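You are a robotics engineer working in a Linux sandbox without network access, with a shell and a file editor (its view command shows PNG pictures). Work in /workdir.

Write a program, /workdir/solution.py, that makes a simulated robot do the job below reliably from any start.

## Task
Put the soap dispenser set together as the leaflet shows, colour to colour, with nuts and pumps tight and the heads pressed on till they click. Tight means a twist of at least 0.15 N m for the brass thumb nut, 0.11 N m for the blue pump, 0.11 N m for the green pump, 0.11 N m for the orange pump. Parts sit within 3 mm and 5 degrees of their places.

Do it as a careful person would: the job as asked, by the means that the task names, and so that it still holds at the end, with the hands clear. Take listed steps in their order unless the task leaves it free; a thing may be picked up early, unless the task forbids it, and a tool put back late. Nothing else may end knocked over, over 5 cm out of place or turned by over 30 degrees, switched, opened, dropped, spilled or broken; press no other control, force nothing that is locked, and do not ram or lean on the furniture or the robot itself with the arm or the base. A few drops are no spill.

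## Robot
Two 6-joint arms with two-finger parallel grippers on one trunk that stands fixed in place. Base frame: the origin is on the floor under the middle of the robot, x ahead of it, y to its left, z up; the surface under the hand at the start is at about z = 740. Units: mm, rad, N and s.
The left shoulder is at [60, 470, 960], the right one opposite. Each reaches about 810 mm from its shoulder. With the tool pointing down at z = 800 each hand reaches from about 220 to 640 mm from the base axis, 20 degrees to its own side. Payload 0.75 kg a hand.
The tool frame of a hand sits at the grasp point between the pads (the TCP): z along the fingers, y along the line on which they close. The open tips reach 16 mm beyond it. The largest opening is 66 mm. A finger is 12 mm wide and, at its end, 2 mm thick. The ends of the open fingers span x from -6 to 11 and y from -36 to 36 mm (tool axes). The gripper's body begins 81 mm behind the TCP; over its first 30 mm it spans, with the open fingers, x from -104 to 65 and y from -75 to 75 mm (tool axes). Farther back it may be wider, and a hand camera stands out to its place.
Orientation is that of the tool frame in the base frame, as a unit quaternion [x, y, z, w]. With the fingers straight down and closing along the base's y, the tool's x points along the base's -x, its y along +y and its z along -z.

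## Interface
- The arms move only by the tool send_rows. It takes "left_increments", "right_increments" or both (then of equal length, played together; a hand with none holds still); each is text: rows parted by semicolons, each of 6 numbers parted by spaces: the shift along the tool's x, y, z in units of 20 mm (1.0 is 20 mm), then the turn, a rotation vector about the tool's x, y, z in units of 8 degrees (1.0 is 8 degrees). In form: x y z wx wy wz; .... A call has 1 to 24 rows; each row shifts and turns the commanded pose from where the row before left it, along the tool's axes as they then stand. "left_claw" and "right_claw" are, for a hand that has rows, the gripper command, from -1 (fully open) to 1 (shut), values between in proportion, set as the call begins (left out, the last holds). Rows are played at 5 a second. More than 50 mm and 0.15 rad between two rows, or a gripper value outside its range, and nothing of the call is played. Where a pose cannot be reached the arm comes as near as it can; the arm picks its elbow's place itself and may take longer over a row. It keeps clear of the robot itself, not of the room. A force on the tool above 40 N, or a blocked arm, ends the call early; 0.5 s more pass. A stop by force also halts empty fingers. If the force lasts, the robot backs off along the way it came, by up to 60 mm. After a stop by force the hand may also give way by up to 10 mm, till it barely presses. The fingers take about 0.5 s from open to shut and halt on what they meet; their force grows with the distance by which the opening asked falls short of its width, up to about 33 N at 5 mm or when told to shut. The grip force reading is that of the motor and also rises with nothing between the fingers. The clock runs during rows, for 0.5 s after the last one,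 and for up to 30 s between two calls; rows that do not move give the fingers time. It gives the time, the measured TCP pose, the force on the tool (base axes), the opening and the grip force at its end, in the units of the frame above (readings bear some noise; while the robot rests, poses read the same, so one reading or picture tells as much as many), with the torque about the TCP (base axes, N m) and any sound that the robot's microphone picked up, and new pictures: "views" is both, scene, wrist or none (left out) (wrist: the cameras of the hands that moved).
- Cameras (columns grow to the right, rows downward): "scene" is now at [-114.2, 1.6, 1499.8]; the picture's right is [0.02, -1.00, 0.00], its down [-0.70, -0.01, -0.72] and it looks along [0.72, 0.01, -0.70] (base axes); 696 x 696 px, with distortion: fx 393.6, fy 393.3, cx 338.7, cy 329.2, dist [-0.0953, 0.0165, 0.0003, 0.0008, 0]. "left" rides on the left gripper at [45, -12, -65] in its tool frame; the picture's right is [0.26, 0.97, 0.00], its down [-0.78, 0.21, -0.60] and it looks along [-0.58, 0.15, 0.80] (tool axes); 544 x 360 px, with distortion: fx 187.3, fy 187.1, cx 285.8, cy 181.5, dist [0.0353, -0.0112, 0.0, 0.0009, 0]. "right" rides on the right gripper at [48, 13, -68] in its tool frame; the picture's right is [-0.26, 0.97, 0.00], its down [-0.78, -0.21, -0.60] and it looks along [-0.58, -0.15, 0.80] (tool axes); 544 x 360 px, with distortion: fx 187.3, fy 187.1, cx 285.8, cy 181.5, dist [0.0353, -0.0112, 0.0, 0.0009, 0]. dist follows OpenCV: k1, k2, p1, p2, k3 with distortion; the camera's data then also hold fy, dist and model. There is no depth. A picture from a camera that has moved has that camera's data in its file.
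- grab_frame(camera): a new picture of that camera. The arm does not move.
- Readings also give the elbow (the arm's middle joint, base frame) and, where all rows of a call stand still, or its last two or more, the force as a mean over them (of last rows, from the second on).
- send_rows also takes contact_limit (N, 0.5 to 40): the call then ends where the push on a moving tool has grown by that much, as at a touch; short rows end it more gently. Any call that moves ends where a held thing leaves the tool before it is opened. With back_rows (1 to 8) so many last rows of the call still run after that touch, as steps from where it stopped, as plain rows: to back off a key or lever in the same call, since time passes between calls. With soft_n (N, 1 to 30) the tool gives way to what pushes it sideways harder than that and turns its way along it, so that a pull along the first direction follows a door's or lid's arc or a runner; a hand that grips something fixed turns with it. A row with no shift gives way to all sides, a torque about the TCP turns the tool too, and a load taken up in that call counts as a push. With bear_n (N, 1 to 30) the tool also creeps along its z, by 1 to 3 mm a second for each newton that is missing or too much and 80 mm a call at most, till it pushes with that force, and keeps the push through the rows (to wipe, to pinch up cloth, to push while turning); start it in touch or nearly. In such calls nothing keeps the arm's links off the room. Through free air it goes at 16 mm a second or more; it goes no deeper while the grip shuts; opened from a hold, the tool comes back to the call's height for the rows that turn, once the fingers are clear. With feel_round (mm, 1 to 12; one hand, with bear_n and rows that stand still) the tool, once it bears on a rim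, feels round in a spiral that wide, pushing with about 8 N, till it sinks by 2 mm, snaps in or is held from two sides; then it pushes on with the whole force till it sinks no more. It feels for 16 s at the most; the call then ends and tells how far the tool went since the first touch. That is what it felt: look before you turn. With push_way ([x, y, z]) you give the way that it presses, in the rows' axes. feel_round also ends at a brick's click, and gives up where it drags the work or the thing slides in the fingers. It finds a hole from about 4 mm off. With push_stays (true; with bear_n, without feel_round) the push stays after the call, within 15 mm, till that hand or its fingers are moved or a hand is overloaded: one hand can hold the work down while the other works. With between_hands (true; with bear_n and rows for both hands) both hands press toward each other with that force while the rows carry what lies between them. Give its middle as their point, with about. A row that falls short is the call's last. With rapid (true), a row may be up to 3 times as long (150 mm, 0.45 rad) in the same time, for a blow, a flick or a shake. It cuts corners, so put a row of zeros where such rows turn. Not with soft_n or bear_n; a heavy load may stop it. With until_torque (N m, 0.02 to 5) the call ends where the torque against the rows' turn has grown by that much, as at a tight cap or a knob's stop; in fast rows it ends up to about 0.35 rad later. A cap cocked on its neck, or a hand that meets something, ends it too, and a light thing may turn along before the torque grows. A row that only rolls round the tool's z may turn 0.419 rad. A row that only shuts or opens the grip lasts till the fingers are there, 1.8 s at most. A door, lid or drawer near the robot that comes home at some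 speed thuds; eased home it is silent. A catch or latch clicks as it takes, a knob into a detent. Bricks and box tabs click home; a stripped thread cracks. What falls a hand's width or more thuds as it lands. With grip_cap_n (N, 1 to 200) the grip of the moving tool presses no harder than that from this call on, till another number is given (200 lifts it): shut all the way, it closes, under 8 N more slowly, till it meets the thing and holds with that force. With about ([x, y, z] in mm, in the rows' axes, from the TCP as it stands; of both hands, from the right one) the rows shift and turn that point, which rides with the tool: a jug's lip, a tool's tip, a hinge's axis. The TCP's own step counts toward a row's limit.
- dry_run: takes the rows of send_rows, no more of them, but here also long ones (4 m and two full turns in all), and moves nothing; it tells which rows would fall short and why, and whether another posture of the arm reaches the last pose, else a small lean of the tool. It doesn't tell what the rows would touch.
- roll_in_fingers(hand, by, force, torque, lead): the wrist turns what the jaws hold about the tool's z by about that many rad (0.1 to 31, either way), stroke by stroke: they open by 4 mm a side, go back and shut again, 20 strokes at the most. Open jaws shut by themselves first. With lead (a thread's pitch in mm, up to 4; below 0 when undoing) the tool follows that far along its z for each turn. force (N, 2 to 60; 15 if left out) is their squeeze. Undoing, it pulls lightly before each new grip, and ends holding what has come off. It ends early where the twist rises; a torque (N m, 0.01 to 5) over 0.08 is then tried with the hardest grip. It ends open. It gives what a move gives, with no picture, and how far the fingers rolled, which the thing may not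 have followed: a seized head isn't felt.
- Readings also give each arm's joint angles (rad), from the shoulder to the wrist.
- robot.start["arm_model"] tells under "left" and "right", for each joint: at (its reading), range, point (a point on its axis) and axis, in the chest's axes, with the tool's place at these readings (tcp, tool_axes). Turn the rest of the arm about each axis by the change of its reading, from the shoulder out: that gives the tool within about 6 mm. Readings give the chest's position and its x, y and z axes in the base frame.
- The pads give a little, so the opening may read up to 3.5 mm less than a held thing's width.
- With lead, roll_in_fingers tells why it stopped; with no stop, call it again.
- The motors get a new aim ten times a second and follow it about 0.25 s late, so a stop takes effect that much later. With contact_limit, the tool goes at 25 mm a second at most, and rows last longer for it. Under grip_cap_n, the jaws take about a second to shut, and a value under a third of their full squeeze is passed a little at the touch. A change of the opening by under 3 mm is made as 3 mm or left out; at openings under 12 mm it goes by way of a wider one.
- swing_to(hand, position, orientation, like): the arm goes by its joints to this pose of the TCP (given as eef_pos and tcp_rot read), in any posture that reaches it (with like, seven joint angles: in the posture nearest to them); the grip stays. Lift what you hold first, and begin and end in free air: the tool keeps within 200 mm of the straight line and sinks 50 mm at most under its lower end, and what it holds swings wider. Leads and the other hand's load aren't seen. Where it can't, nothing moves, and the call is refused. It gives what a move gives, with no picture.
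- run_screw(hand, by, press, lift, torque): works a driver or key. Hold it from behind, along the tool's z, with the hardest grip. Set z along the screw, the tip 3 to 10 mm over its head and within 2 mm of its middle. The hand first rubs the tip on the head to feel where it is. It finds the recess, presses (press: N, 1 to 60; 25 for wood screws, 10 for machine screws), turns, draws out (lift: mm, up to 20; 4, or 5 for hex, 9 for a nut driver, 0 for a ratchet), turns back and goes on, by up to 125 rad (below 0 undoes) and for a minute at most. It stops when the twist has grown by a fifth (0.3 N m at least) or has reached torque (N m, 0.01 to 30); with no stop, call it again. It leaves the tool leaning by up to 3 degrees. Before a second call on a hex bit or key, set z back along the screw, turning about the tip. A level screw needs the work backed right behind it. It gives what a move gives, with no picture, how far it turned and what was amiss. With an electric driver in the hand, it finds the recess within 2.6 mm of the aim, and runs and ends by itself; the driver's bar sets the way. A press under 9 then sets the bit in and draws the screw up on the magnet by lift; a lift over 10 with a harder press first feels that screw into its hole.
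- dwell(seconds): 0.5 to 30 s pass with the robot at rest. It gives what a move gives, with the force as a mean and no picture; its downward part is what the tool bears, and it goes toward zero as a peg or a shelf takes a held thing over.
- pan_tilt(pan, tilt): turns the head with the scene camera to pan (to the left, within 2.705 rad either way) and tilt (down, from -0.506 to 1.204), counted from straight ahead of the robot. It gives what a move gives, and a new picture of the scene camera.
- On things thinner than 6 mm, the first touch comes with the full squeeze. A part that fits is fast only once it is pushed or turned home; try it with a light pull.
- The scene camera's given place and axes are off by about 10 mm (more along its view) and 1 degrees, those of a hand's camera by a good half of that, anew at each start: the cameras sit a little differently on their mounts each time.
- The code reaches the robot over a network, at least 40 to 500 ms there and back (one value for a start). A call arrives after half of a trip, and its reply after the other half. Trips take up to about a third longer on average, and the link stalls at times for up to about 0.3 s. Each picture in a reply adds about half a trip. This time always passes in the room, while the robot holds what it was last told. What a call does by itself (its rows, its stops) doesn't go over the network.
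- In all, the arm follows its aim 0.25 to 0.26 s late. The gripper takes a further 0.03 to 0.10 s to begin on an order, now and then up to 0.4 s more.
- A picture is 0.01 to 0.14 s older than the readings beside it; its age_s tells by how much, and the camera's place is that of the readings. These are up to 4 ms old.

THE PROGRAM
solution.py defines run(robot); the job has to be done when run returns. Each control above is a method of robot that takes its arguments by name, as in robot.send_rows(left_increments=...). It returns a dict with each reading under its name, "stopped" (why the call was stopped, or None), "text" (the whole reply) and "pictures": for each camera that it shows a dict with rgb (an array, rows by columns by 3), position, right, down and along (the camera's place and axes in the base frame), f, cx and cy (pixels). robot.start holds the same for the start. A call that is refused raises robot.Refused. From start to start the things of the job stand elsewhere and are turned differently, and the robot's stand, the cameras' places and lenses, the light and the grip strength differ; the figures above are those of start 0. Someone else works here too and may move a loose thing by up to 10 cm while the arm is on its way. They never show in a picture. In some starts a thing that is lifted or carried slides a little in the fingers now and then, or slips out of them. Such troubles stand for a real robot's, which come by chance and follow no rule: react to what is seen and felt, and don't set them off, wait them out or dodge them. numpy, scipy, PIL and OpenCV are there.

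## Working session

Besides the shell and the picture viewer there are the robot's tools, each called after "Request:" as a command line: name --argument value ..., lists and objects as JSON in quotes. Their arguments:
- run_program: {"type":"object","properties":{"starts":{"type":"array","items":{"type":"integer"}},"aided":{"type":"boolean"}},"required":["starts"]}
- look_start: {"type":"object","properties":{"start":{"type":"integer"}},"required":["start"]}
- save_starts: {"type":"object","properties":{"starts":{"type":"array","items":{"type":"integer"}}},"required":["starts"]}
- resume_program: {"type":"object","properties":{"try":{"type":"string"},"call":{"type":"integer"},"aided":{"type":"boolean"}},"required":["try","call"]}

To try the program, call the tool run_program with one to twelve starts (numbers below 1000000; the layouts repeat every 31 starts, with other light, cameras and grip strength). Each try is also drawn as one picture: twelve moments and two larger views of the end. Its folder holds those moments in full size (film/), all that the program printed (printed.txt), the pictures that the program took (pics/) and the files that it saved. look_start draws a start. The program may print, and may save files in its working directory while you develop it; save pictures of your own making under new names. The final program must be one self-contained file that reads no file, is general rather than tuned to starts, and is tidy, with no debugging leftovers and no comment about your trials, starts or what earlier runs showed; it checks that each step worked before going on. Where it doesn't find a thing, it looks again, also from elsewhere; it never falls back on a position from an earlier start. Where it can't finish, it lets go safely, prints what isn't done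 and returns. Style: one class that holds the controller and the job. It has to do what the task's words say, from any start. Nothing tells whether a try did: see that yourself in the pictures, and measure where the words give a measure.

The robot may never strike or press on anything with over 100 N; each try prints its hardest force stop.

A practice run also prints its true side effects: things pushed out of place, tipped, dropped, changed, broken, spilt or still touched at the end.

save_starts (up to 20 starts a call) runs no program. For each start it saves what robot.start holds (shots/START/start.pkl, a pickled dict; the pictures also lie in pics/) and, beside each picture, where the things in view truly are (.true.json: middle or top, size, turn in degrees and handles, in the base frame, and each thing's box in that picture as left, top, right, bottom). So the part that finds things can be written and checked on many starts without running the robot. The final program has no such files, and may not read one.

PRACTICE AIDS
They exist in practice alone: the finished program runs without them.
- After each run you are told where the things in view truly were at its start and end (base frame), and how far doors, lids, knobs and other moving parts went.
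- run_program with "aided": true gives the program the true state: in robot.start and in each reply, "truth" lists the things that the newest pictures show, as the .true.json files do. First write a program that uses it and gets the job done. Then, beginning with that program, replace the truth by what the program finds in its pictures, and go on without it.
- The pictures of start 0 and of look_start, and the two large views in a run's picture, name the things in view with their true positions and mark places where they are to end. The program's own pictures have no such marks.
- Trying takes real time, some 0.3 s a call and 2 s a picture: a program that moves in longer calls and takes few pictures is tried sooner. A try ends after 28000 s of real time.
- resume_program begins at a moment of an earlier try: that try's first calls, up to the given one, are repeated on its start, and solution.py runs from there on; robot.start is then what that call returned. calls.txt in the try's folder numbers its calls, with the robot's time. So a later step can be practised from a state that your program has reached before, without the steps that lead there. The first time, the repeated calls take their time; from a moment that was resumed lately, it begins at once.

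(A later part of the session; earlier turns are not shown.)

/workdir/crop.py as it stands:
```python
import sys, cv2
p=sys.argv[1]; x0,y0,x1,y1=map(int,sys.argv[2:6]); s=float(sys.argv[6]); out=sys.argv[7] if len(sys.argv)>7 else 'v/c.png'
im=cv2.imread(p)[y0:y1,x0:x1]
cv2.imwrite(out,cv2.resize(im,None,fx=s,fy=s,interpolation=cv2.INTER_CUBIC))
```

View /workdir/runs/003_start2/pics/000_scene.png

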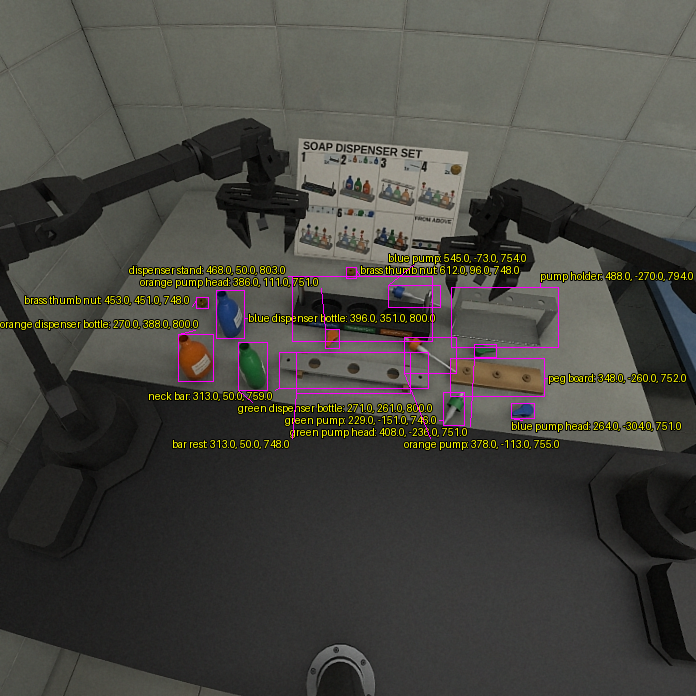

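```bash
cd /workdir; python3 - <<'E'
import json, numpy as np, collections
D=collections.defaultdict(list)
for s in range(31):
    th={}
    for c in ['scene','left','right']:
        for t in json.load(open(f'/workdir/shots/{s}/pics/000_{c}.true.json'))['things']:
            th[(t['name'],tuple(t['centre']))]=t
    for k,t in th.items():
        D[t['name']].append((s,*t['centre'],t['yaw'],t['tilt']))
for n,v in D.items():
    v=np.array(v); print(n,len(v),'x',v[:,1].min(),v[:,1].max(),'y',v[:,2].min(),v[:,2].max(),'z',v[:,3].min(),v[:,3].max(),'yaw',v[:,4].min(),v[:,4].max(),'tilt',sorted(set(v[:,5])))
for n in ['dispenser stand','neck bar','pump holder']:
    print(n,[tuple(int(a) for a in r[:5]) for r in D[n]])
E
python3 - <<'E'
import cv2, numpy as np
for k,r in enumerate([range(7,19),range(19,31)]):
    ims=[cv2.imread(f'/workdir/shots/{s}/pics/000_scene.png')[130:520,40:660] for s in r]
    cv2.imwrite(f'/workdir/v/m{k}.png',np.vstack([np.hstack(ims[i:i+3]) for i in range(0,12,3)]))
E
```

```text
neck bar 31 x 257.0 409.0 y -81.0 213.0 z 759.0 759.0 yaw -115.0 -74.0 tilt [np.float64(0.0)]
blue dispenser bottle 31 x 219.0 663.0 y -11.0 618.0 z 800.0 800.0 yaw -177.0 165.0 tilt [np.float64(0.0)]
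green dispenser bottle 31 x 237.0 705.0 y -24.0 636.0 z 800.0 800.0 yaw -144.0 180.0 tilt [np.float64(0.0)]
orange dispenser bottle 31 x 243.0 592.0 y 232.0 583.0 z 800.0 800.0 yaw -169.0 170.0 tilt [np.float64(0.0)]
brass thumb nut 61 x 256.0 737.0 y -94.0 538.0 z 748.0 748.0 yaw -180.0 179.0 tilt [np.float64(0.0)]
blue pump 31 x 274.0 703.0 y -509.0 80.0 z 753.0 758.0 yaw -174.0 171.0 tilt [np.float64(86.0), np.float64(87.0), np.float64(88.0), np.float64(89.0)]
blue pump head 30 x 234.0 671.0 y -468.0 152.0 z 751.0 763.0 yaw -179.0 161.0 tilt [np.float64(0.0)]
green pump 30 x 229.0 696.0 y -559.0 55.0 z 746.0 758.0 yaw -180.0 174.0 tilt [np.float64(74.0), np.float64(80.0), np.float64(88.0), np.float64(89.0)]
green pump head 30 x 246.0 633.0 y -529.0 -9.0 z 750.0 763.0 yaw -175.0 163.0 tilt [np.float64(0.0), np.float64(90.0), np.float64(180.0)]
orange pump 31 x 227.0 716.0 y -472.0 151.0 z 752.0 758.0 yaw -158.0 178.0 tilt [np.float64(81.0), np.float64(87.0), np.float64(88.0), np.float64(89.0)]
orange pump head 30 x 233.0 600.0 y -521.0 111.0 z 751.0 763.0 yaw -172.0 176.0 tilt [np.float64(0.0)]
bar rest 31 x 257.0 409.0 y -81.0 213.0 z 748.0 748.0 yaw -115.0 -74.0 tilt [np.float64(0.0)]
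dispenser stand 31 x 418.0 568.0 y -100.0 150.0 z 803.0 803.0 yaw -90.0 -90.0 tilt [np.float64(0.0)]
peg board 31 x 298.0 521.0 y -417.0 -98.0 z 752.0 752.0 yaw -117.0 -68.0 tilt [np.float64(0.0)]
pump holder 30 x 438.0 635.0 y -477.0 -155.0 z 794.0 794.0 yaw -117.0 -58.0 tilt [np.float64(0.0)]
leaflet 1 x 716.0 716.0 y 19.0 19.0 z 873.0 873.0 yaw -90.0 -90.0 tilt [np.float64(0.0)]
dispenser stand [(0, 568, 50, 803, -90), (1, 468, 100, 803, -90), (2, 468, 50, 803, -90), (3, 468, 0, 803, -90), (4, 518, 150, 803, -90), (5, 468, 50, 803, -90), (6, 468, 0, 803, -90), (7, 468, 50, 803, -90), (8, 518, -50, 803, -90), (9, 418, 50, 803, -90), (10, 418, -50, 803, -90), (11, 518, -50, 803, -90), (12, 468, 100, 803, -90), (13, 518, 100, 803, -90), (14, 468, 50, 803, -90), (15, 468, 50, 803, -90), (16, 468, -100, 803, -90), (17, 468, 0, 803, -90), (18, 468, 100, 803, -90), (19, 468, 150, 803, -90), (20, 518, -50, 803, -90), (21, 518, 150, 803, -90), (22, 468, 100, 803, -90), (23, 468, 0, 803, -90), (24, 468, 150, 803, -90), (25, 518, 50, 803, -90), (26, 468, 0, 803, -90), (27, 518, 50, 803, -90), (28, 468, 0, 803, -90), (29, 468, 0, 803, -90), (30, 468, -50, 803, -90)]
neck bar [(0, 389, 44, 759, -93), (1, 312, 213, 759, -93), (2, 313, 50, 759, -90), (3, 359, -2, 759, -85), (4, 344, 144, 759, -99), (5, 302, 144, 759, -76), (6, 334, 69, 759, -86), (7, 306, 121, 759, -87), (8, 320, -66, 759, -88), (9, 315, 107, 759, -90), (10, 257, -29, 759, -87), (11, 353, 41, 759, -74), (12, 281, 126, 759, -95), (13, 354, 69, 759, -97), (14, 358, 77, 759, -87), (15, 371, 129, 759, -87), (16, 272, -81, 759, -93), (17, 292, -13, 759, -93), (18, 298, 85, 759, -92), (19, 307, 119, 759, -91), (20, 382, 14, 759, -96), (21, 359, 157, 759, -109), (22, 341, 84, 759, -81), (23, 318, -23, 759, -115), (24, 286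, 146, 759, -100), (25, 409, -35, 759, -92), (26, 329, 8, 759, -88), (27, 363, 50, 759, -90), (28, 363, 26, 759, -97), (29, 286, 48, 759, -83), (30, 290, -33, 759, -99)]
pump holder [(1, 504, -235, 794, -92), (2, 488, -270, 794, -90), (3, 490, -335, 794, -86), (4, 589, -187, 794, -95), (5, 482, -301, 794, -92), (6, 546, -358, 794, -98), (7, 466, -324, 794, -79), (8, 538, -370, 794, -90), (9, 438, -270, 794, -90), (10, 508, -388, 794, -75), (11, 538, -370, 794, -90), (12, 488, -220, 794, -90), (13, 635, -239, 794, -101), (14, 488, -270, 794, -90), (15, 564, -281, 794, -71), (16, 522, -477, 794, -58), (17, 530, -288, 794, -95), (18, 488, -220, 794, -90), (19, 563, -155, 794, -99), (20, 538, -370, 794, -90), (21, 538, -170, 794, -90), (22, 513, -184, 794, -107), (23, 524, -372, 794, -117), (24, 488, -160, 794, -102), (25, 560, -310, 794, -71), (26, 492, -342, 794, -96), (27, 513, -292, 794, -93), (28, 525, -312, 794, -80), (29, 454, -365, 794, -101), (30, 518, -395, 794, -102)]
```

View /workdir/v/m0.png

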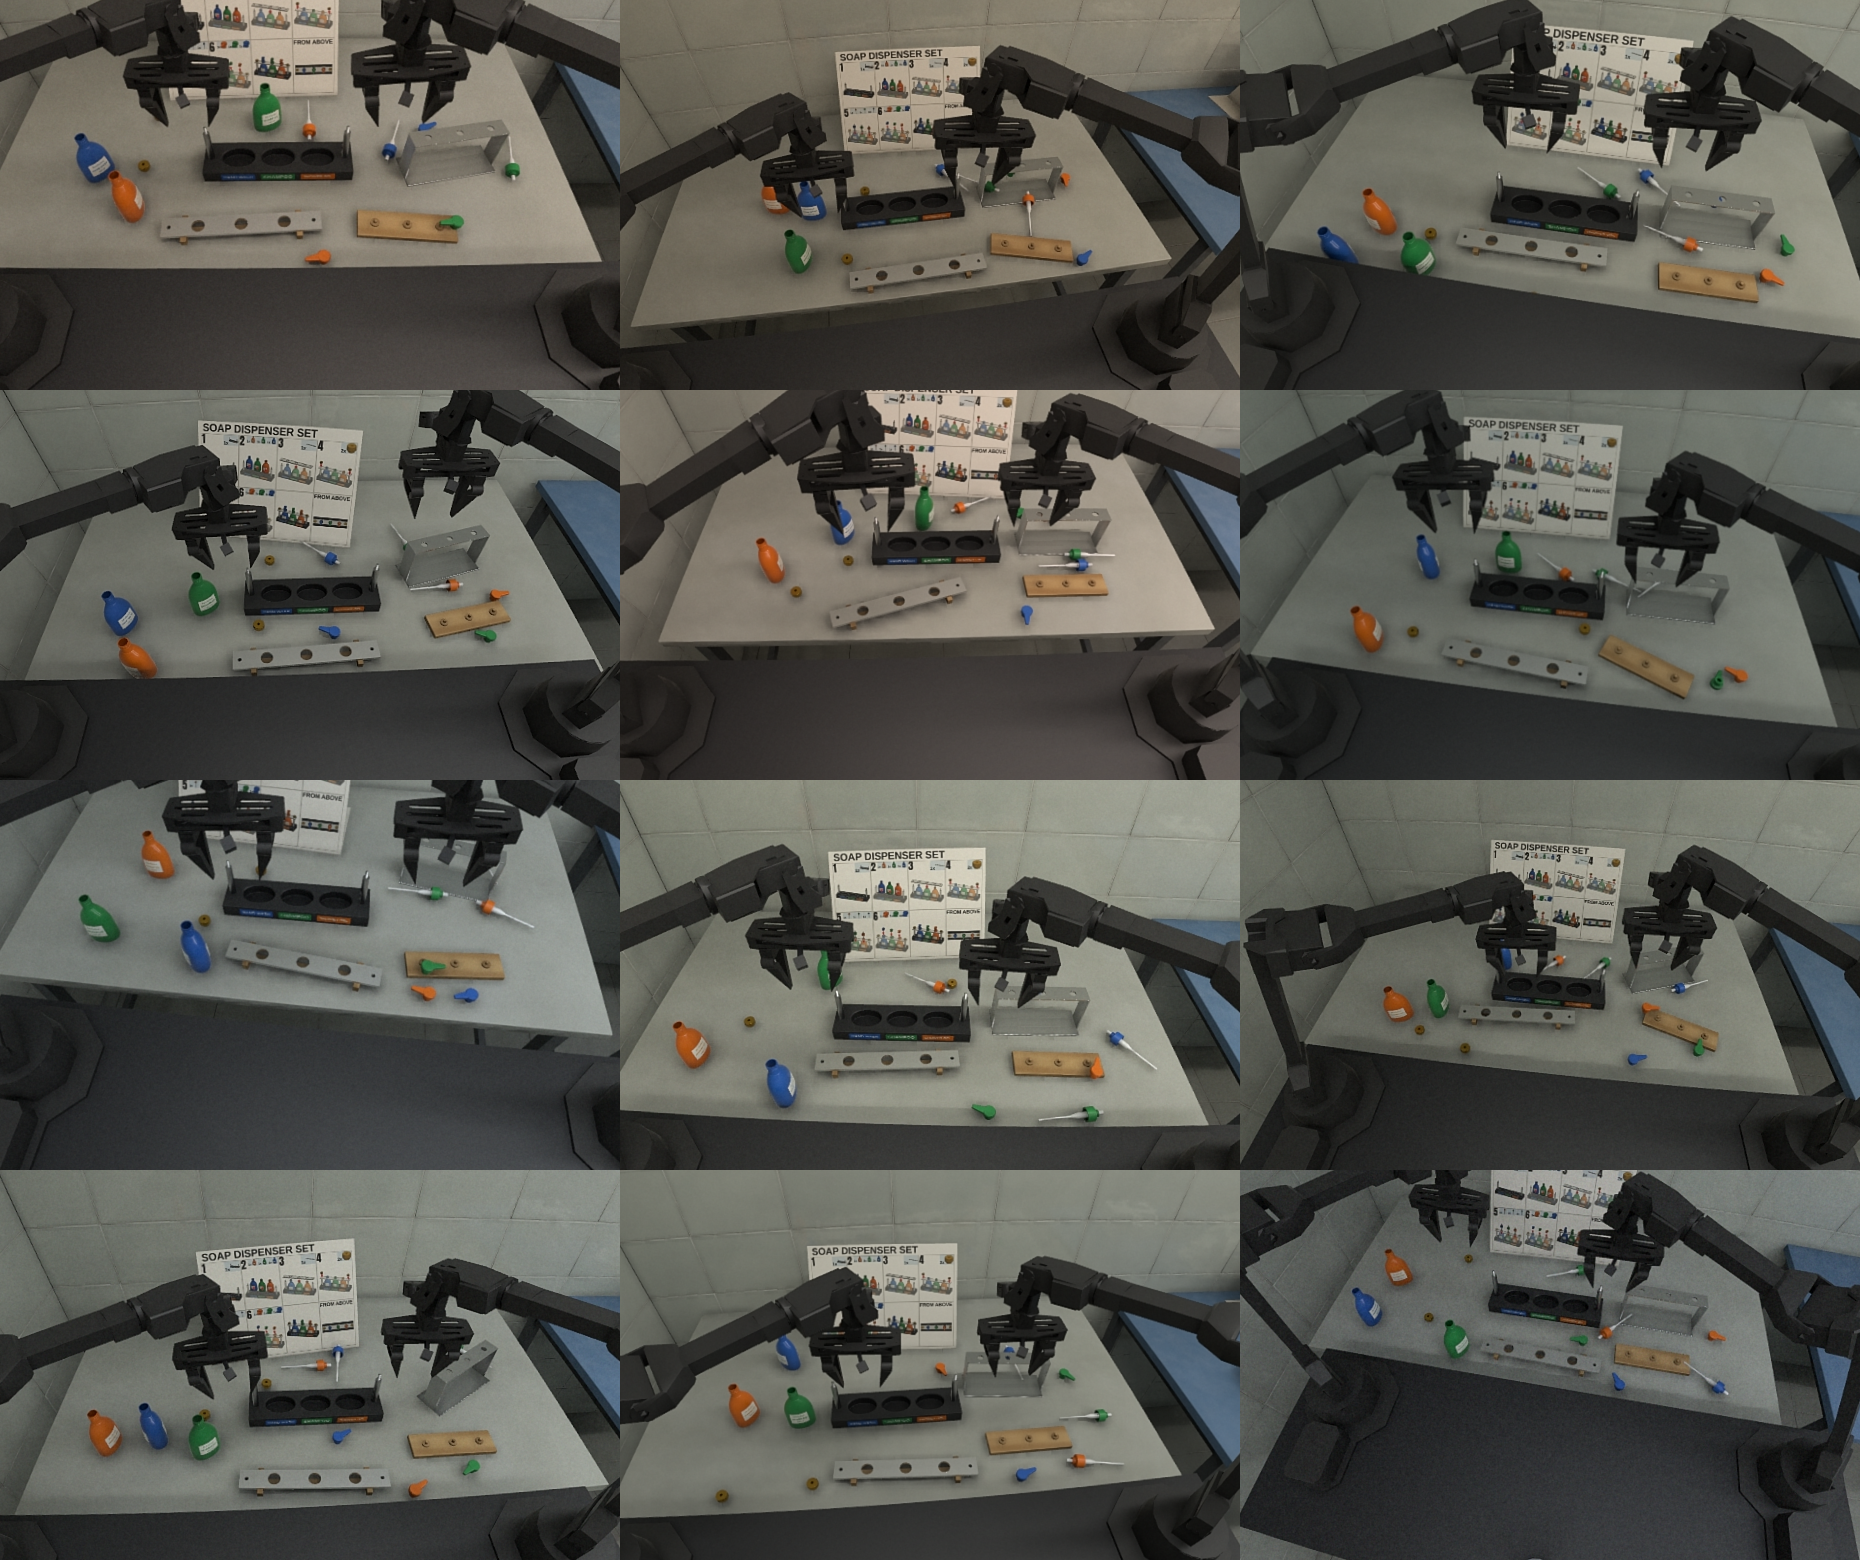

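View /workdir/v/m1.png

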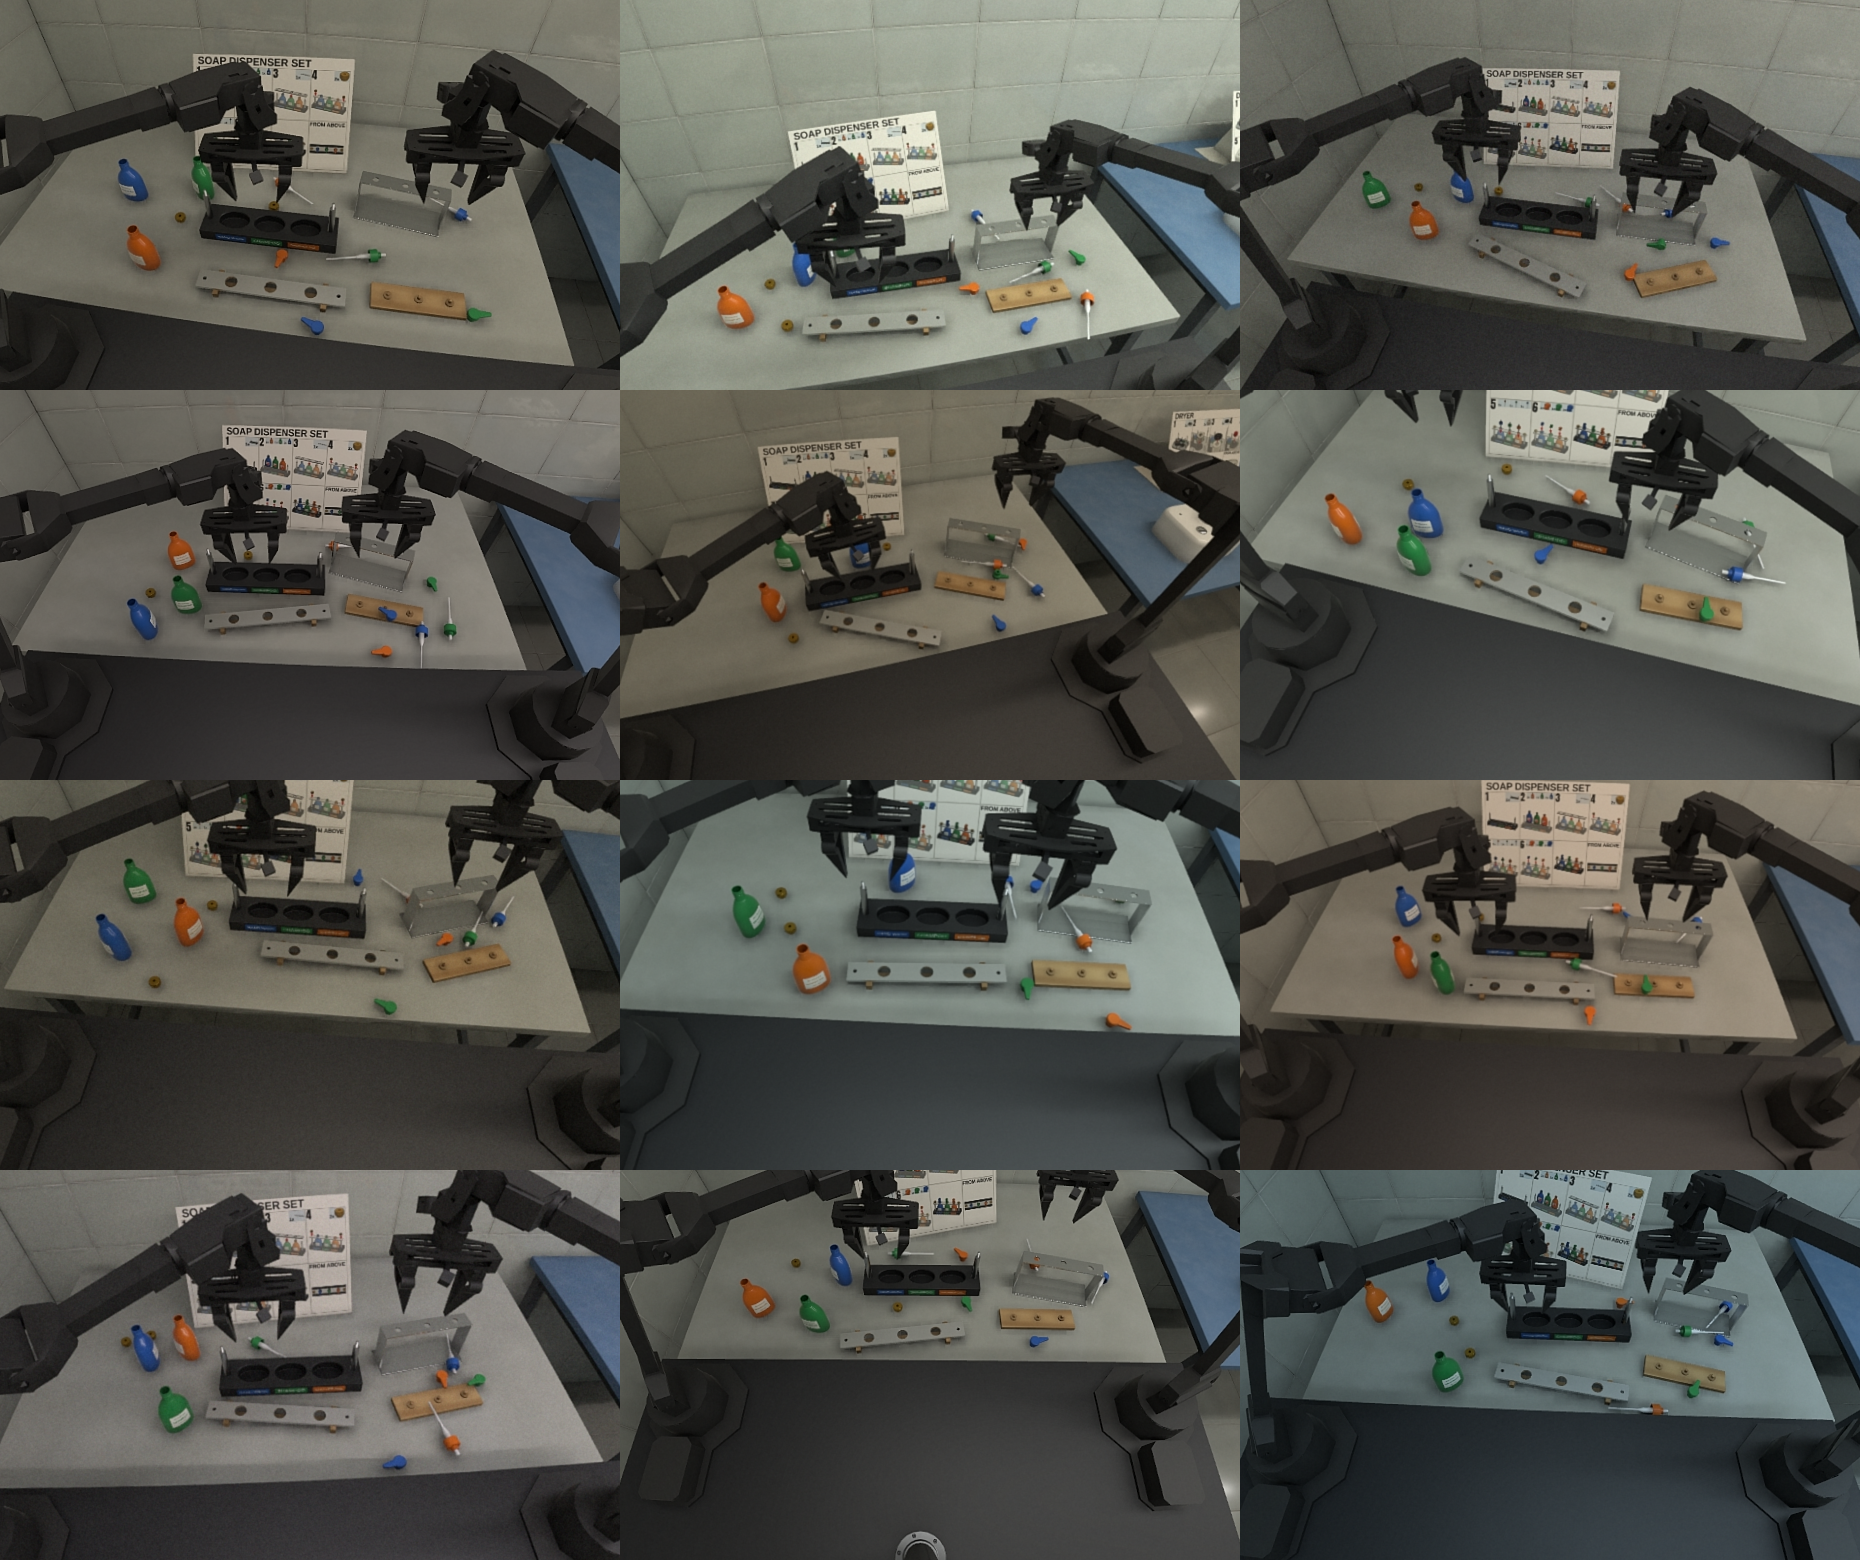

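```bash
cd /workdir; mkdir -p dev
cat > dev/kin.py <<'E'
import numpy as np
from scipy.spatial.transform import Rotation as Rot
SGN={'left':-1.0,'right':1.0}
SH={'left':np.array([60.,470,960]),'right':np.array([60.,-470,960])}
L1=np.hypot(60,300); A1=np.arctan2(60,300); L2=300.; L3=199.7
LIM=np.array([[-3.054,3.054],[-1.815,1.2217],[0.035,3.1067],[-3.054,3.054],[-1.8326,2.199],[-3.054,3.054]])
def rx(a): c,s=np.cos(a),np.sin(a); return np.array([[1,0,0],[0,c,-s],[0,s,c]])
def ry(a): c,s=np.cos(a),np.sin(a); return np.array([[c,0,s],[0,1,0],[-s,0,c]])
def rz(a): c,s=np.cos(a),np.sin(a); return np.array([[c,-s,0],[s,c,0],[0,0,1]])
def pose(R,p):
    T=np.eye(4); T[:3,:3]=R; T[:3,3]=p; return T
def q6(q): return np.delete(np.array(q,float),2)
def q7(q): return list(np.insert(np.array(q,float),2,0.0))
def fk(h,q):
    s=SGN[h]
    R=rz(s*q[0])@ry(q[1]); e=SH[h]+R@[60,0,300]
    R=R@ry(q[2]); w=e+R@[0,0,L2]
    R=R@rz(s*q[3])@ry(q[4])@rz(s*q[5])
    return pose(R,w+R@[0,0,L3])
def ik(h,T):
    s=SGN[h]; w=T[:3,3]-L3*T[:3,2]-SH[h]
    az=np.arctan2(w[1],w[0]); r=np.hypot(w[0],w[1]); d=np.linalg.norm(w)
    c=(d*d-L1*L1-L2*L2)/(2*L1*L2)
    if abs(c)>1: return []
    b=np.arccos(c)
    a=np.arctan2(r,w[2])-np.arctan2(L2*np.sin(b),L1+L2*np.cos(b))
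    q1=a-A1; q2=b+A1
    M=(rz(az)@ry(q1+q2)).T@T[:3,:3]
    out=[]
    for f in (1,-1):
        q4=f*np.arccos(np.clip(M[2,2],-1,1)); q3=np.arctan2(f*M[1,2],f*M[0,2]); q5=np.arctan2(f*M[2,1],-f*M[2,0])
        q=np.array([s*az,q1,q2,s*q3,q4,s*q5])
        if np.all(q>=LIM[:,0]) and np.all(q<=LIM[:,1]): out.append(q)
    return out
def tool(az,tilt,roll=0.):
    """tool leaning by tilt from straight down toward azimuth az; roll about its z (deg)"""
    a,t,r=np.radians([az,tilt,roll])
    return rz(a)@ry(np.pi-t)@rz(r)
E
cat > dev/xlib.py <<'E'
import pickle, time
class X:
    def __init__(s,robot):
        s.r=robot; s.last=robot.start; s.log=[]; s.cmd={h:s.T(h) for h in SGN}; s.rec('start',robot.start)
    def T(s,h,r=None):
        r=r or s.last
        return pose(Rot.from_quat(r[h+'_tcp_rot']).as_matrix(),r[h+'_eef_pos'])
    def q(s,h): return q6(s.last[h+'_joint angles'])
    def rec(s,tag,r):
        if 'left_eef_pos' in r: s.last=r
        d={k:v for k,v in r.items() if k!='arm_model'}; d['tag']=tag; d['cmd']={h:T.copy() for h,T in s.cmd.items()}
        s.log.append(d); return r
    def save(s): pickle.dump(s.log,open('log.pkl','wb'))
    def err(s,h):
        T=s.T(h); C=s.cmd[h]
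        return np.round(T[:3,3]-C[:3,3],1),np.round(np.degrees(Rot.from_matrix(T[:3,:3]@C[:3,:3].T).as_rotvec()),1)
    def rows(s,A,B,step=40,ang=0.13,n=None):
        rv=Rot.from_matrix(A[:3,:3].T@B[:3,:3]).as_rotvec(); d=B[:3,3]-A[:3,3]
        n=n or int(max(1,np.ceil(np.linalg.norm(d)/step),np.ceil(np.linalg.norm(rv)/ang)))
        out=[]
        for i in range(n):
            R=A[:3,:3]@Rot.from_rotvec(rv*i/n).as_matrix()
            out.append(np.r_[R.T@d/n/20,np.degrees(rv/n)/8])
        return out
    def send(s,h,rows,tag='',**k):
        txt='; '.join(' '.join('%.5f'%v for v in r) for r in rows)
        if 'claw' in k: k[h+'_claw']=k.pop('claw')
        r=s.r.send_rows(**{h+'_increments':txt},**k); s.rec(tag,r); return r
    def go(s,h,B,tag='',step=40,ang=0.13,still=0,**k):
        rows=s.rows(s.cmd[h],B,step,ang)+[np.zeros(6)]*still; s.cmd[h]=B.copy()
        while len(rows)>24:
            s.send(h,rows[:24]); rows=rows[24:]
        r=s.send(h,rows,tag,**k)
        print('go',h,tag,'t',r['time'],'pos',r[h+'_eef_pos'],'err',*s.err(h),'F',r[h+'_wrist_force'],r[h+'_ft_torque'],'gap',r[h+'_finger_gap'],r[h+'_finger_force'],'stop',r['stopped'])
        return r
    def swing(s,h,B,tag='',like=None):
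        k={} if like is None else {'like':q7(like)}
        r=s.r.swing_to(hand=h,position=[float(v) for v in B[:3,3]],orientation=[float(v) for v in Rot.from_matrix(B[:3,:3]).as_quat()],**k)
        s.cmd[h]=B.copy(); s.rec(tag,r)
        print('swing',h,tag,'t',r['time'],'err',*s.err(h),'q',np.round(s.q(h),2),'F',r[h+'_wrist_force'],r['stopped']); return r
    def shot(s,cam,tag=''):
        r=s.r.grab_frame(camera=cam); s.rec(tag,r); return r
    def truth(s,r=None):
        return {t['name']:t for t in (r or s.last).get('truth',{}).get('things',[])} if isinstance((r or s.last).get('truth'),dict) else (r or s.last).get('truth')
E
cat > mk.sh <<'E'
#!/bin/bash
cat dev/kin.py dev/xlib.py "$@" > solution.py
E
chmod +x mk.sh
cat > dev/e1.py <<'E'
def run(robot):
    x=X(robot)
    try:
        print(type(robot.start.get('truth')), str(robot.start.get('truth'))[:300])
        print([a for a in dir(robot) if not a.startswith('_')])
        L,R='left','right'
        r=x.go(L,x.cmd[L],'still',still=2); print(r['text'])
        r=x.go(L,x.cmd[L],'still',still=2)
        x.go(L,pose(tool(-50,0),[400,230,1050]),'up')
        x.go(L,x.cmd[L],'still',still=2)
        x.go(R,pose(tool(20,0),[330,-420,1080]),'away')
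        x.go(L,pose(tool(-20,0),[330,420,1080]),'away')
        r=x.shot('scene','clear'); print(r.keys()); print(r['text'])
        x.go(L,pose(tool(-15,45),[520,130,980]),'leaf0',views='both')
        x.go(L,pose(tool(-10,40),[600,110,950]),'leaf1',views='wrist')
        x.go(L,pose(tool(-10,40),[620,10,900]),'leaf2',views='wrist')
        x.go(L,pose(tool(-10,40),[620,110,900]),'leaf3',views='wrist')
        x.go(L,pose(tool(-10,40),[560,130,1000]),'back')
        x.go(L,pose(tool(-30,0),[330,230,1100]),'back')
        for roll in (-60,60,150):
            x.go(L,pose(tool(-30,0,roll),[330,230,1100]),'roll%d'%roll,views='scene')
        x.go(L,pose(tool(-30,0),[330,330,1100]),'back')
    finally: x.save()
E
./mk.sh dev/e1.py; python3 - <<'E'
import sys,pickle; sys.path.insert(0,'dev')
from kin import *
for s in range(4):
    st=pickle.load(open(f'shots/{s}/start.pkl','rb'))
    for h in SGN:
        q=q6(st[h+'_joint angles']); T=fk(h,q)
        print(T[:3,3]-st[h+'_eef_pos'], (Rot.from_matrix(T[:3,:3])*Rot.from_quat(st[h+'_tcp_rot']).inv()).as_rotvec().round(4), [np.abs(a-q).max().round(4) for a in ik(h,T)])
    for c,p in st['pictures'].items():
        Rc=np.c_[p['right'],p['down'],p['along']]
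        if c!='scene':
            Rt=Rot.from_quat(st[c+'_tcp_rot']).as_matrix(); print('   ',c,(Rt.T@(p['position']-st[c+'_eef_pos'])).round(1),(Rt.T@Rc).T.round(3).tolist(),p['f'],p['cx'],p['cy'],p['dist'])
        else: print('   ',p['position'],p['f'],p['cx'],p['cy'],p['dist'],p['rgb'].shape)
E
```

```text
[-0.43905519 -0.64239073 -0.05128607] [-0.0003  0.0017 -0.0007] [np.float64(0.0)]
[ 0.55217079  0.21859725 -0.44627854] [-0.0019  0.0009 -0.0013] [np.float64(0.0)]
    [-114.2    1.6 1499.8] 393.6 338.7 329.2 [-0.0953  0.0165  0.0003  0.0008  0.    ] (696, 696, 3)
    right [ 47.6  12.5 -69. ] [[-0.256, 0.967, 0.001], [-0.776, -0.205, -0.597], [-0.576, -0.154, 0.803]] 187.3 285.8 181.5 [ 0.0353 -0.0112  0.      0.0009  0.    ]
    left [ 45.8 -11.  -64.2] [[0.257, 0.966, 0.0], [-0.776, 0.207, -0.596], [-0.576, 0.153, 0.803]] 187.3 285.8 181.5 [ 0.0353 -0.0112  0.      0.0009  0.    ]
[ 0.04980777 -0.31161885  0.22917171] [-0.0002  0.0024 -0.0016] [np.float64(0.0)]
[ 0.51113746  0.29659955 -0.15875859] [ 0.0014 -0.0004 -0.001 ] [np.float64(0.0)]
    [-129.9    8.3 1479.8] 362.8 338.7 329.2 [-0.0953  0.0165  0.0003  0.0008  0.    ] (696, 696, 3)
    right [ 47.4  12.7 -68.5] [[-0.256, 0.967, -0.001], [-0.775, -0.206, -0.597], [-0.577, -0.152, 0.802]] 187.3 285.8 181.5 [ 0.0353 -0.0112  0.      0.0009  0.    ]
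    left [ 47.5 -13.8 -67.3] [[0.256, 0.967, 0.001], [-0.776, 0.206, -0.596], [-0.576, 0.152, 0.803]] 187.3 285.8 181.5 [ 0.0353 -0.0112  0.      0.0009  0.    ]
[-0.26825035 -0.301383   -0.24886592] [ 0.0009  0.0026 -0.002 ] [np.float64(0.0)]
[-0.16689819  0.16414172 -0.13947718] [-0.0001  0.0006  0.001 ] [np.float64(0.0)]
    [-124.2   13.5 1486.9] 391.3 338.7 329.2 [-0.0953  0.0165  0.0003  0.0008  0.    ] (696, 696, 3)
    right [ 47.8  12.3 -68.7] [[-0.257, 0.966, -0.002], [-0.776, -0.208, -0.596], [-0.576, -0.152, 0.803]] 187.3 285.8 181.5 [ 0.0353 -0.0112  0.      0.0009  0.    ]
    left [ 48.4 -13.1 -67.2] [[0.255, 0.967, -0.002], [-0.777, 0.204, -0.596], [-0.576, 0.153, 0.803]] 187.3 285.8 181.5 [ 0.0353 -0.0112  0.      0.0009  0.    ]
[ 0.19964461 -0.55472705  0.31126172] [-0.002   0.0009 -0.0003] [np.float64(0.0)]
[ 0.30858716  0.46516602 -0.04226832] [-0.0002  0.0023  0.002 ] [np.float64(0.0)]
    [-133.2    2.3 1476.1] 425.5 338.7 329.2 [-0.0953  0.0165  0.0003  0.0008  0.    ] (696, 696, 3)
    right [ 47.4  12.8 -68.7] [[-0.256, 0.967, 0.002], [-0.776, -0.204, -0.597], [-0.576, -0.154, 0.803]] 187.3 285.8 181.5 [ 0.0353 -0.0112  0.      0.0009  0.    ]
    left [ 47.3 -13.9 -67. ] [[0.257, 0.966, 0.002], [-0.776, 0.208, -0.596], [-0.576, 0.151, 0.803]] 187.3 285.8 181.5 [ 0.0353 -0.0112  0.      0.0009  0.    ]
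```

Request:
run_program --starts '[2]' --aided true

```text
start 2: the program ran to its end; ended at 40 s after 17 calls; force stops 0; side effects: none; picture: runs/004_start2/film.png
truly, at the start (base frame, mm): neck bar middle [313.0, 50.0, 759.0], turned -90.0 degrees; blue dispenser bottle middle [396.0, 351.0, 800.0], turned 3.0 degrees; green dispenser bottle middle [271.0, 261.0, 800.0], turned -144.0 degrees; orange dispenser bottle middle [270.0, 388.0, 800.0], turned 152.0 degrees; brass thumb nut middle [453.0, 451.0, 748.0], turned -121.0 degrees; brass thumb nut middle [612.0, 96.0, 748.0], turned 17.0 degrees; blue pump middle [545.0, -73.0, 754.0], turned -104.0 degrees; blue pump head middle [264.0, -304.0, 751.0], turned -155.0 degrees; green pump middle [229.0, -151.0, 746.0], turned 72.0 degrees; green pump head middle [408.0, -236.0, 751.0], turned 3.0 degrees; orange pump middle [378.0, -113.0, 755.0], turned -130.0 degrees; orange pump head middle [386.0, 111.0, 751.0], turned -102.0 degrees; pump holder middle [488.0, -270.0, 794.0], turned -90.0 degrees; peg board middle [348.0, -260.0, 752.0], turned -90.0 degrees; dispenser stand middle [468.0, 50.0, 803.0], turned -90.0 degrees; bar rest middle [313.0, 50.0, 748.0], turned -90.0 degrees
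truly, at the end (base frame, mm): neck bar middle [313.0, 50.0, 759.0], turned -90.0 degrees; blue dispenser bottle middle [396.0, 351.0, 800.0], turned 3.0 degrees; green dispenser bottle middle [271.0, 261.0, 800.0], turned -144.0 degrees; orange dispenser bottle middle [270.0, 388.0, 800.0], turned 152.0 degrees; brass thumb nut middle [453.0, 451.0, 748.0], turned -121.0 degrees; brass thumb nut middle [612.0, 96.0, 748.0], turned 17.0 degrees; blue pump middle [545.0, -73.0, 754.0], turned -104.0 degrees; blue pump head middle [264.0, -304.0, 751.0], turned -155.0 degrees; green pump middle [229.0, -151.0, 746.0], turned 72.0 degrees; green pump head middle [408.0, -236.0, 751.0], turned 3.0 degrees; orange pump middle [378.0, -113.0, 755.0], turned -130.0 degrees; orange pump head middle [386.0, 111.0, 751.0], turned -102.0 degrees; peg board middle [348.0, -260.0, 752.0], turned -90.0 degrees; pump holder middle [488.0, -270.0, 794.0], turned -90.0 degrees
3]
right_elbow: [177.1, -357.0, 1219.0]
left joints allow a turn about the tool's z of: [3.665, -2.443]
chest position: [0.1, 0.1, 959.9]
chest axes: [[1.0, 0.0, 0.0], [0.0, 1.0, 0.0], [0.0, 0.0, 1.0]]
head pan, tilt: [0.162, 0.916]
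go left still t 2.8 pos [404.1, 225.8, 1012.2] err [ 0.6 -0.5 -0.4] [-0.1 -0.1  0. ] F [3.3, -2.8, 1.9] [0.17, 0.2, 0.01] gap 66.0 0.2 stop None
go left up t 5.0 pos [399.6, 228.8, 1040.4] err [-0.4 -1.2 -9.6] [0.6 1.  0.1] F [0.2, -0.1, -5.4] [-0.14, -0.21, 0.02] gap 66.0 0.1 stop None
go left still t 6.5 pos [399.5, 228.8, 1040.9] err [-0.5 -1.2 -9.1] [0.4 0.9 0.1] F [0.5, -1.0, -4.6] [-0.12, -0.19, 0.0] gap 66.0 0.1 stop None
go right away t 9.1 pos [332.0, -421.2, 1076.6] err [ 2.  -1.2 -3.4] [ 0.6 -0.  -0.4] F [6.7, 2.1, 1.6] [-0.05, -0.28, 0.0] gap 66.0 0.0 stop None
go left away t 11.1 pos [333.5, 418.5, 1076.2] err [ 3.5 -1.5 -3.8] [-0.6  0.1 -0.2] F [7.0, -1.5, 2.7] [0.02, -0.28, 0.02] gap 66.0 0.0 stop None
dict_keys(['stopped', 'text', 'taken', 'truth', 'pictures'])
taken
go left leaf0 t 14.5 pos [518.1, 132.1, 979.4] err [-1.9  2.1 -0.6] [0.4 0.5 0.2] F [-5.9, 5.9, 0.8] [0.15, 0.15, 0.16] gap 66.0 0.0 stop None
go left leaf1 t 16.4 pos [596.4, 110.8, 951.0] err [-3.6  0.8  1. ] [-0.  -0.  -0.3] F [-11.8, 9.0, -0.2] [-0.11, -0.2, -0.12] gap 66.0 0.0 stop None
go left leaf2 t 18.3 pos [614.1, 32.6, 913.5] err [-5.9 22.6 13.5] [-0.   0.1 -0. ] F [-7.1, 6.9, 0.8] [-0.12, -0.24, -0.07] gap 66.0 0.1 stop None
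go left leaf3 t 20.1 pos [617.5, 136.0, 895.1] err [-2.5 26.  -4.9] [0.4 1.3 0.5] F [14.5, -10.6, -2.5] [0.06, 0.15, 0.11] gap 66.0 0.1 stop None
go left back t 21.8 pos [559.0, 153.5, 1000.5] err [-1.  23.5  0.5] [0.2 0.6 0.1] F [11.7, -7.8, -0.2] [-0.07, -0.17, -0.06] gap 66.0 0.0 stop None
go left back t 24.2 pos [328.7, 255.5, 1108.4] err [-1.3 25.5  8.4] [-0.  -0.1  0.2] F [3.8, -3.0, 1.0] [-0.09, -0.24, 0.01] gap 66.0 0.1 stop None
go left roll-60 t 26.8 pos [325.7, 254.8, 1108.9] err [-4.3 24.8  8.9] [ 0.2  0.3 -0.2] F [-1.5, 2.0, -3.7] [-0.1, -0.02, -0.05] gap 66.0 0.0 stop None
go left roll60 t 31.4 pos [325.5, 254.3, 1109.5] err [-4.5 24.3  9.5] [0.1 0.2 0.2] F [1.7, -1.4, 1.5] [0.12, 0.19, 0.01] gap 66.0 0.0 stop None
go left roll150 t 35.0 pos [325.5, 254.3, 1109.7] err [-4.5 24.3  9.7] [0.1 0.2 0.1] F [1.5, -1.3, 0.7] [0.13, 0.15, 0.03] gap 66.0 0.0 stop None
go left back t 40.2 pos [328.1, 352.4, 1110.2] err [-1.9 22.4 10.2] [-0.2  0.1 -0.5] F [4.8, -2.9, 2.0] [-0.05, -0.3, 0.01] gap 66.0 0.0 stop None
```

```bash
cd /workdir; ls runs/004_start2 runs/004_start2/pics | head -60; head -c 1500 runs/004_start2/printed.txt; cat runs/004_start2/calls.txt | head -8; python3 - <<'E'
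import pickle,cv2,numpy as np
L=pickle.load(open('runs/004_start2/log.pkl','rb'))
for d in L:
    if d['tag'] in('leaf2',): print(d['text']); print(d.keys())
ims={d['tag']:{c:p['rgb'][...,::-1] for c,p in d['pictures'].items()} for d in L if d.get('pictures')}
a=[cv2.resize(ims[k]['left'][::-1,::-1],None,fx=1.7,fy=1.7,interpolation=cv2.INTER_CUBIC) for k in ['leaf0','leaf1','leaf2','leaf3']]
cv2.imwrite('v/m.png',np.vstack([np.hstack(a[:2]),np.hstack(a[2:])]))
E
```

```text
runs/004_start2:
calls.txt
film
film.png
log.pkl
pics
printed.txt
solution.py

runs/004_start2/pics:
000_left.json
000_left.png
000_right.json
000_right.png
000_scene.json
000_scene.png
009_scene.json
009_scene.png
010_left.json
010_left.png
010_scene.json
010_scene.png
011_left.json
011_left.png
012_left.json
012_left.png
013_left.json
013_left.png
017_scene.json
017_scene.png
018_scene.json
018_scene.png
019_scene.json
019_scene.png
<class 'list'> [{'name': 'neck bar', 'centre': [313.0, 50.0, 759.0], 'size': [316.0, 42.0, 6.0], 'yaw': -90.0, 'tilt': 0, 'foot_top_z': [756.0, 762.0]}, {'name': 'blue dispenser bottle', 'centre': [396.0, 351.0, 800.0], 'size': [70.0, 48.0, 120.0], 'yaw': 3.0, 'tilt': 0, 'foot_top_z': [740.0, 860.0]}, {'name': 'gr
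['Refused', 'start']
go left still t 1.3 pos [404.1, 225.8, 1012.3] err [ 0.6 -0.5 -0.3] [-0.1 -0.1  0. ] F [4.3, -2.8, 3.0] [0.21, 0.19, -0.03] gap 66.0 0.1 stop None
time: 1.3
left_eef_pos: [404.1, 225.8, 1012.3]
left_tcp_rot: [0.001, 1.0, 0.003, -0.004]
left_wrist_force: [4.3, -2.8, 3.0]
left_mean force: [4.11, -3.05, 2.56]
left_ft_torque: [0.21, 0.19, -0.03]
left_finger_gap: 66.0
left_finger_force: 0.1
left_joint angles: [0.618, 0.225, 0.0, 1.436, 0.0, 1.491, 0.614]
left_elbow: [161.9, 398.1, 1239.0]
right_eef_pos: [386.7, -154.9, 961.1]
right_tcp_rot: [-0.002, 1.0, -0.006, -0.006]
right_wrist_force: [-1.7, -1.5, -0.9]
right_mean force: [-1.63, -1.45, -0.8]
right_ft_torque: [0.15, 0.0, 0.04]
right_finger_gap: 66.0
right_finger_force: 0.0
right_joint angles: [0.768, 0.365, 0.0, 1.401, 0.0, 1.393, 0.763]
right_elbow: [177.1, -357.0, 1219.0]
left joints allow a turn about the tool's z of: [3.665, -2.443]
chest position: [0.1, 0.1, 959.9]
chest axes: [[1.0, 0.0, 0.0], [0.0, 1.0, 0.0], [0.0, 0.0, 1.0]]
head pan, tilt: [0.162, 0.916]
go left still t 2.8 pos [404.1, 225.8, 1012.2] err [ 0.6 -0.5 -0.4] [-0.1 -0.1  0. ] F [3.3, -2.8, 1.9] [0.17, 0.2, 0.01] gap 66.0 0.2 s1 1.3 s send_rows
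2 2.8 s send_rows
3 5.0 s send_rows
4 6.5 s send_rows
5 9.1 s send_rows
6 11.1 s send_rows
7 11.5 s grab_frame
8 14.5 s send_rows
time: 18.3
left_eef_pos: [614.1, 32.6, 913.5]
left_tcp_rot: [0.082, 0.936, -0.03, 0.34]
left_wrist_force: [-7.1, 6.9, 0.8]
left_ft_torque: [-0.12, -0.24, -0.07]
left_finger_gap: 66.0
left_finger_force: 0.1
left_joint angles: [0.77, 1.155, 0.0, 0.283, -0.407, 1.133, 0.658]
left_elbow: [274.0, 262.1, 1027.0]
left hand out of reach, approached as far as the arm can: row 3 (row 3: the arm is stretched; short by 26.0 mm and 0.0 rad)
right_eef_pos: [330.7, -421.6, 1076.8]
right_tcp_rot: [-0.173, 0.985, 0.006, 0.001]
right_wrist_force: [4.4, 0.7, 1.7]
right_ft_torque: [0.02, -0.1, -0.02]
right_finger_gap: 66.0
right_finger_force: 0.1
right_joint angles: [0.169, -0.278, 0.0, 1.81, 0.01, 1.607, -0.178]
right_elbow: [35.1, -474.1, 1265.0]
left joints allow a turn about the tool's z of: [3.665, -2.269]
chest position: [0.1, 0.1, 959.9]
chest axes: [[1.0, 0.0, 0.0], [0.0, 1.0, 0.0], [0.0, 0.0, 1.0]]
head pan, tilt: [0.162, 0.916]
dict_keys(['stopped', 'text', 'time', 'left_eef_pos', 'left_tcp_rot', 'left_wrist_force', 'left_ft_torque', 'left_finger_gap', 'left_finger_force', 'left_joint angles', 'left_elbow', 'left hand out of reach, approached as far as the arm can', 'right_eef_pos', 'right_tcp_rot', 'right_wrist_force', 'right_ft_torque', 'right_finger_gap', 'right_finger_force', 'right_joint angles', 'right_elbow', "left joints allow a turn about the tool's z of", 'chest position', 'chest axes', 'head pan, tilt', 'truth', 'pictures', 'tag', 'cmd'])
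```

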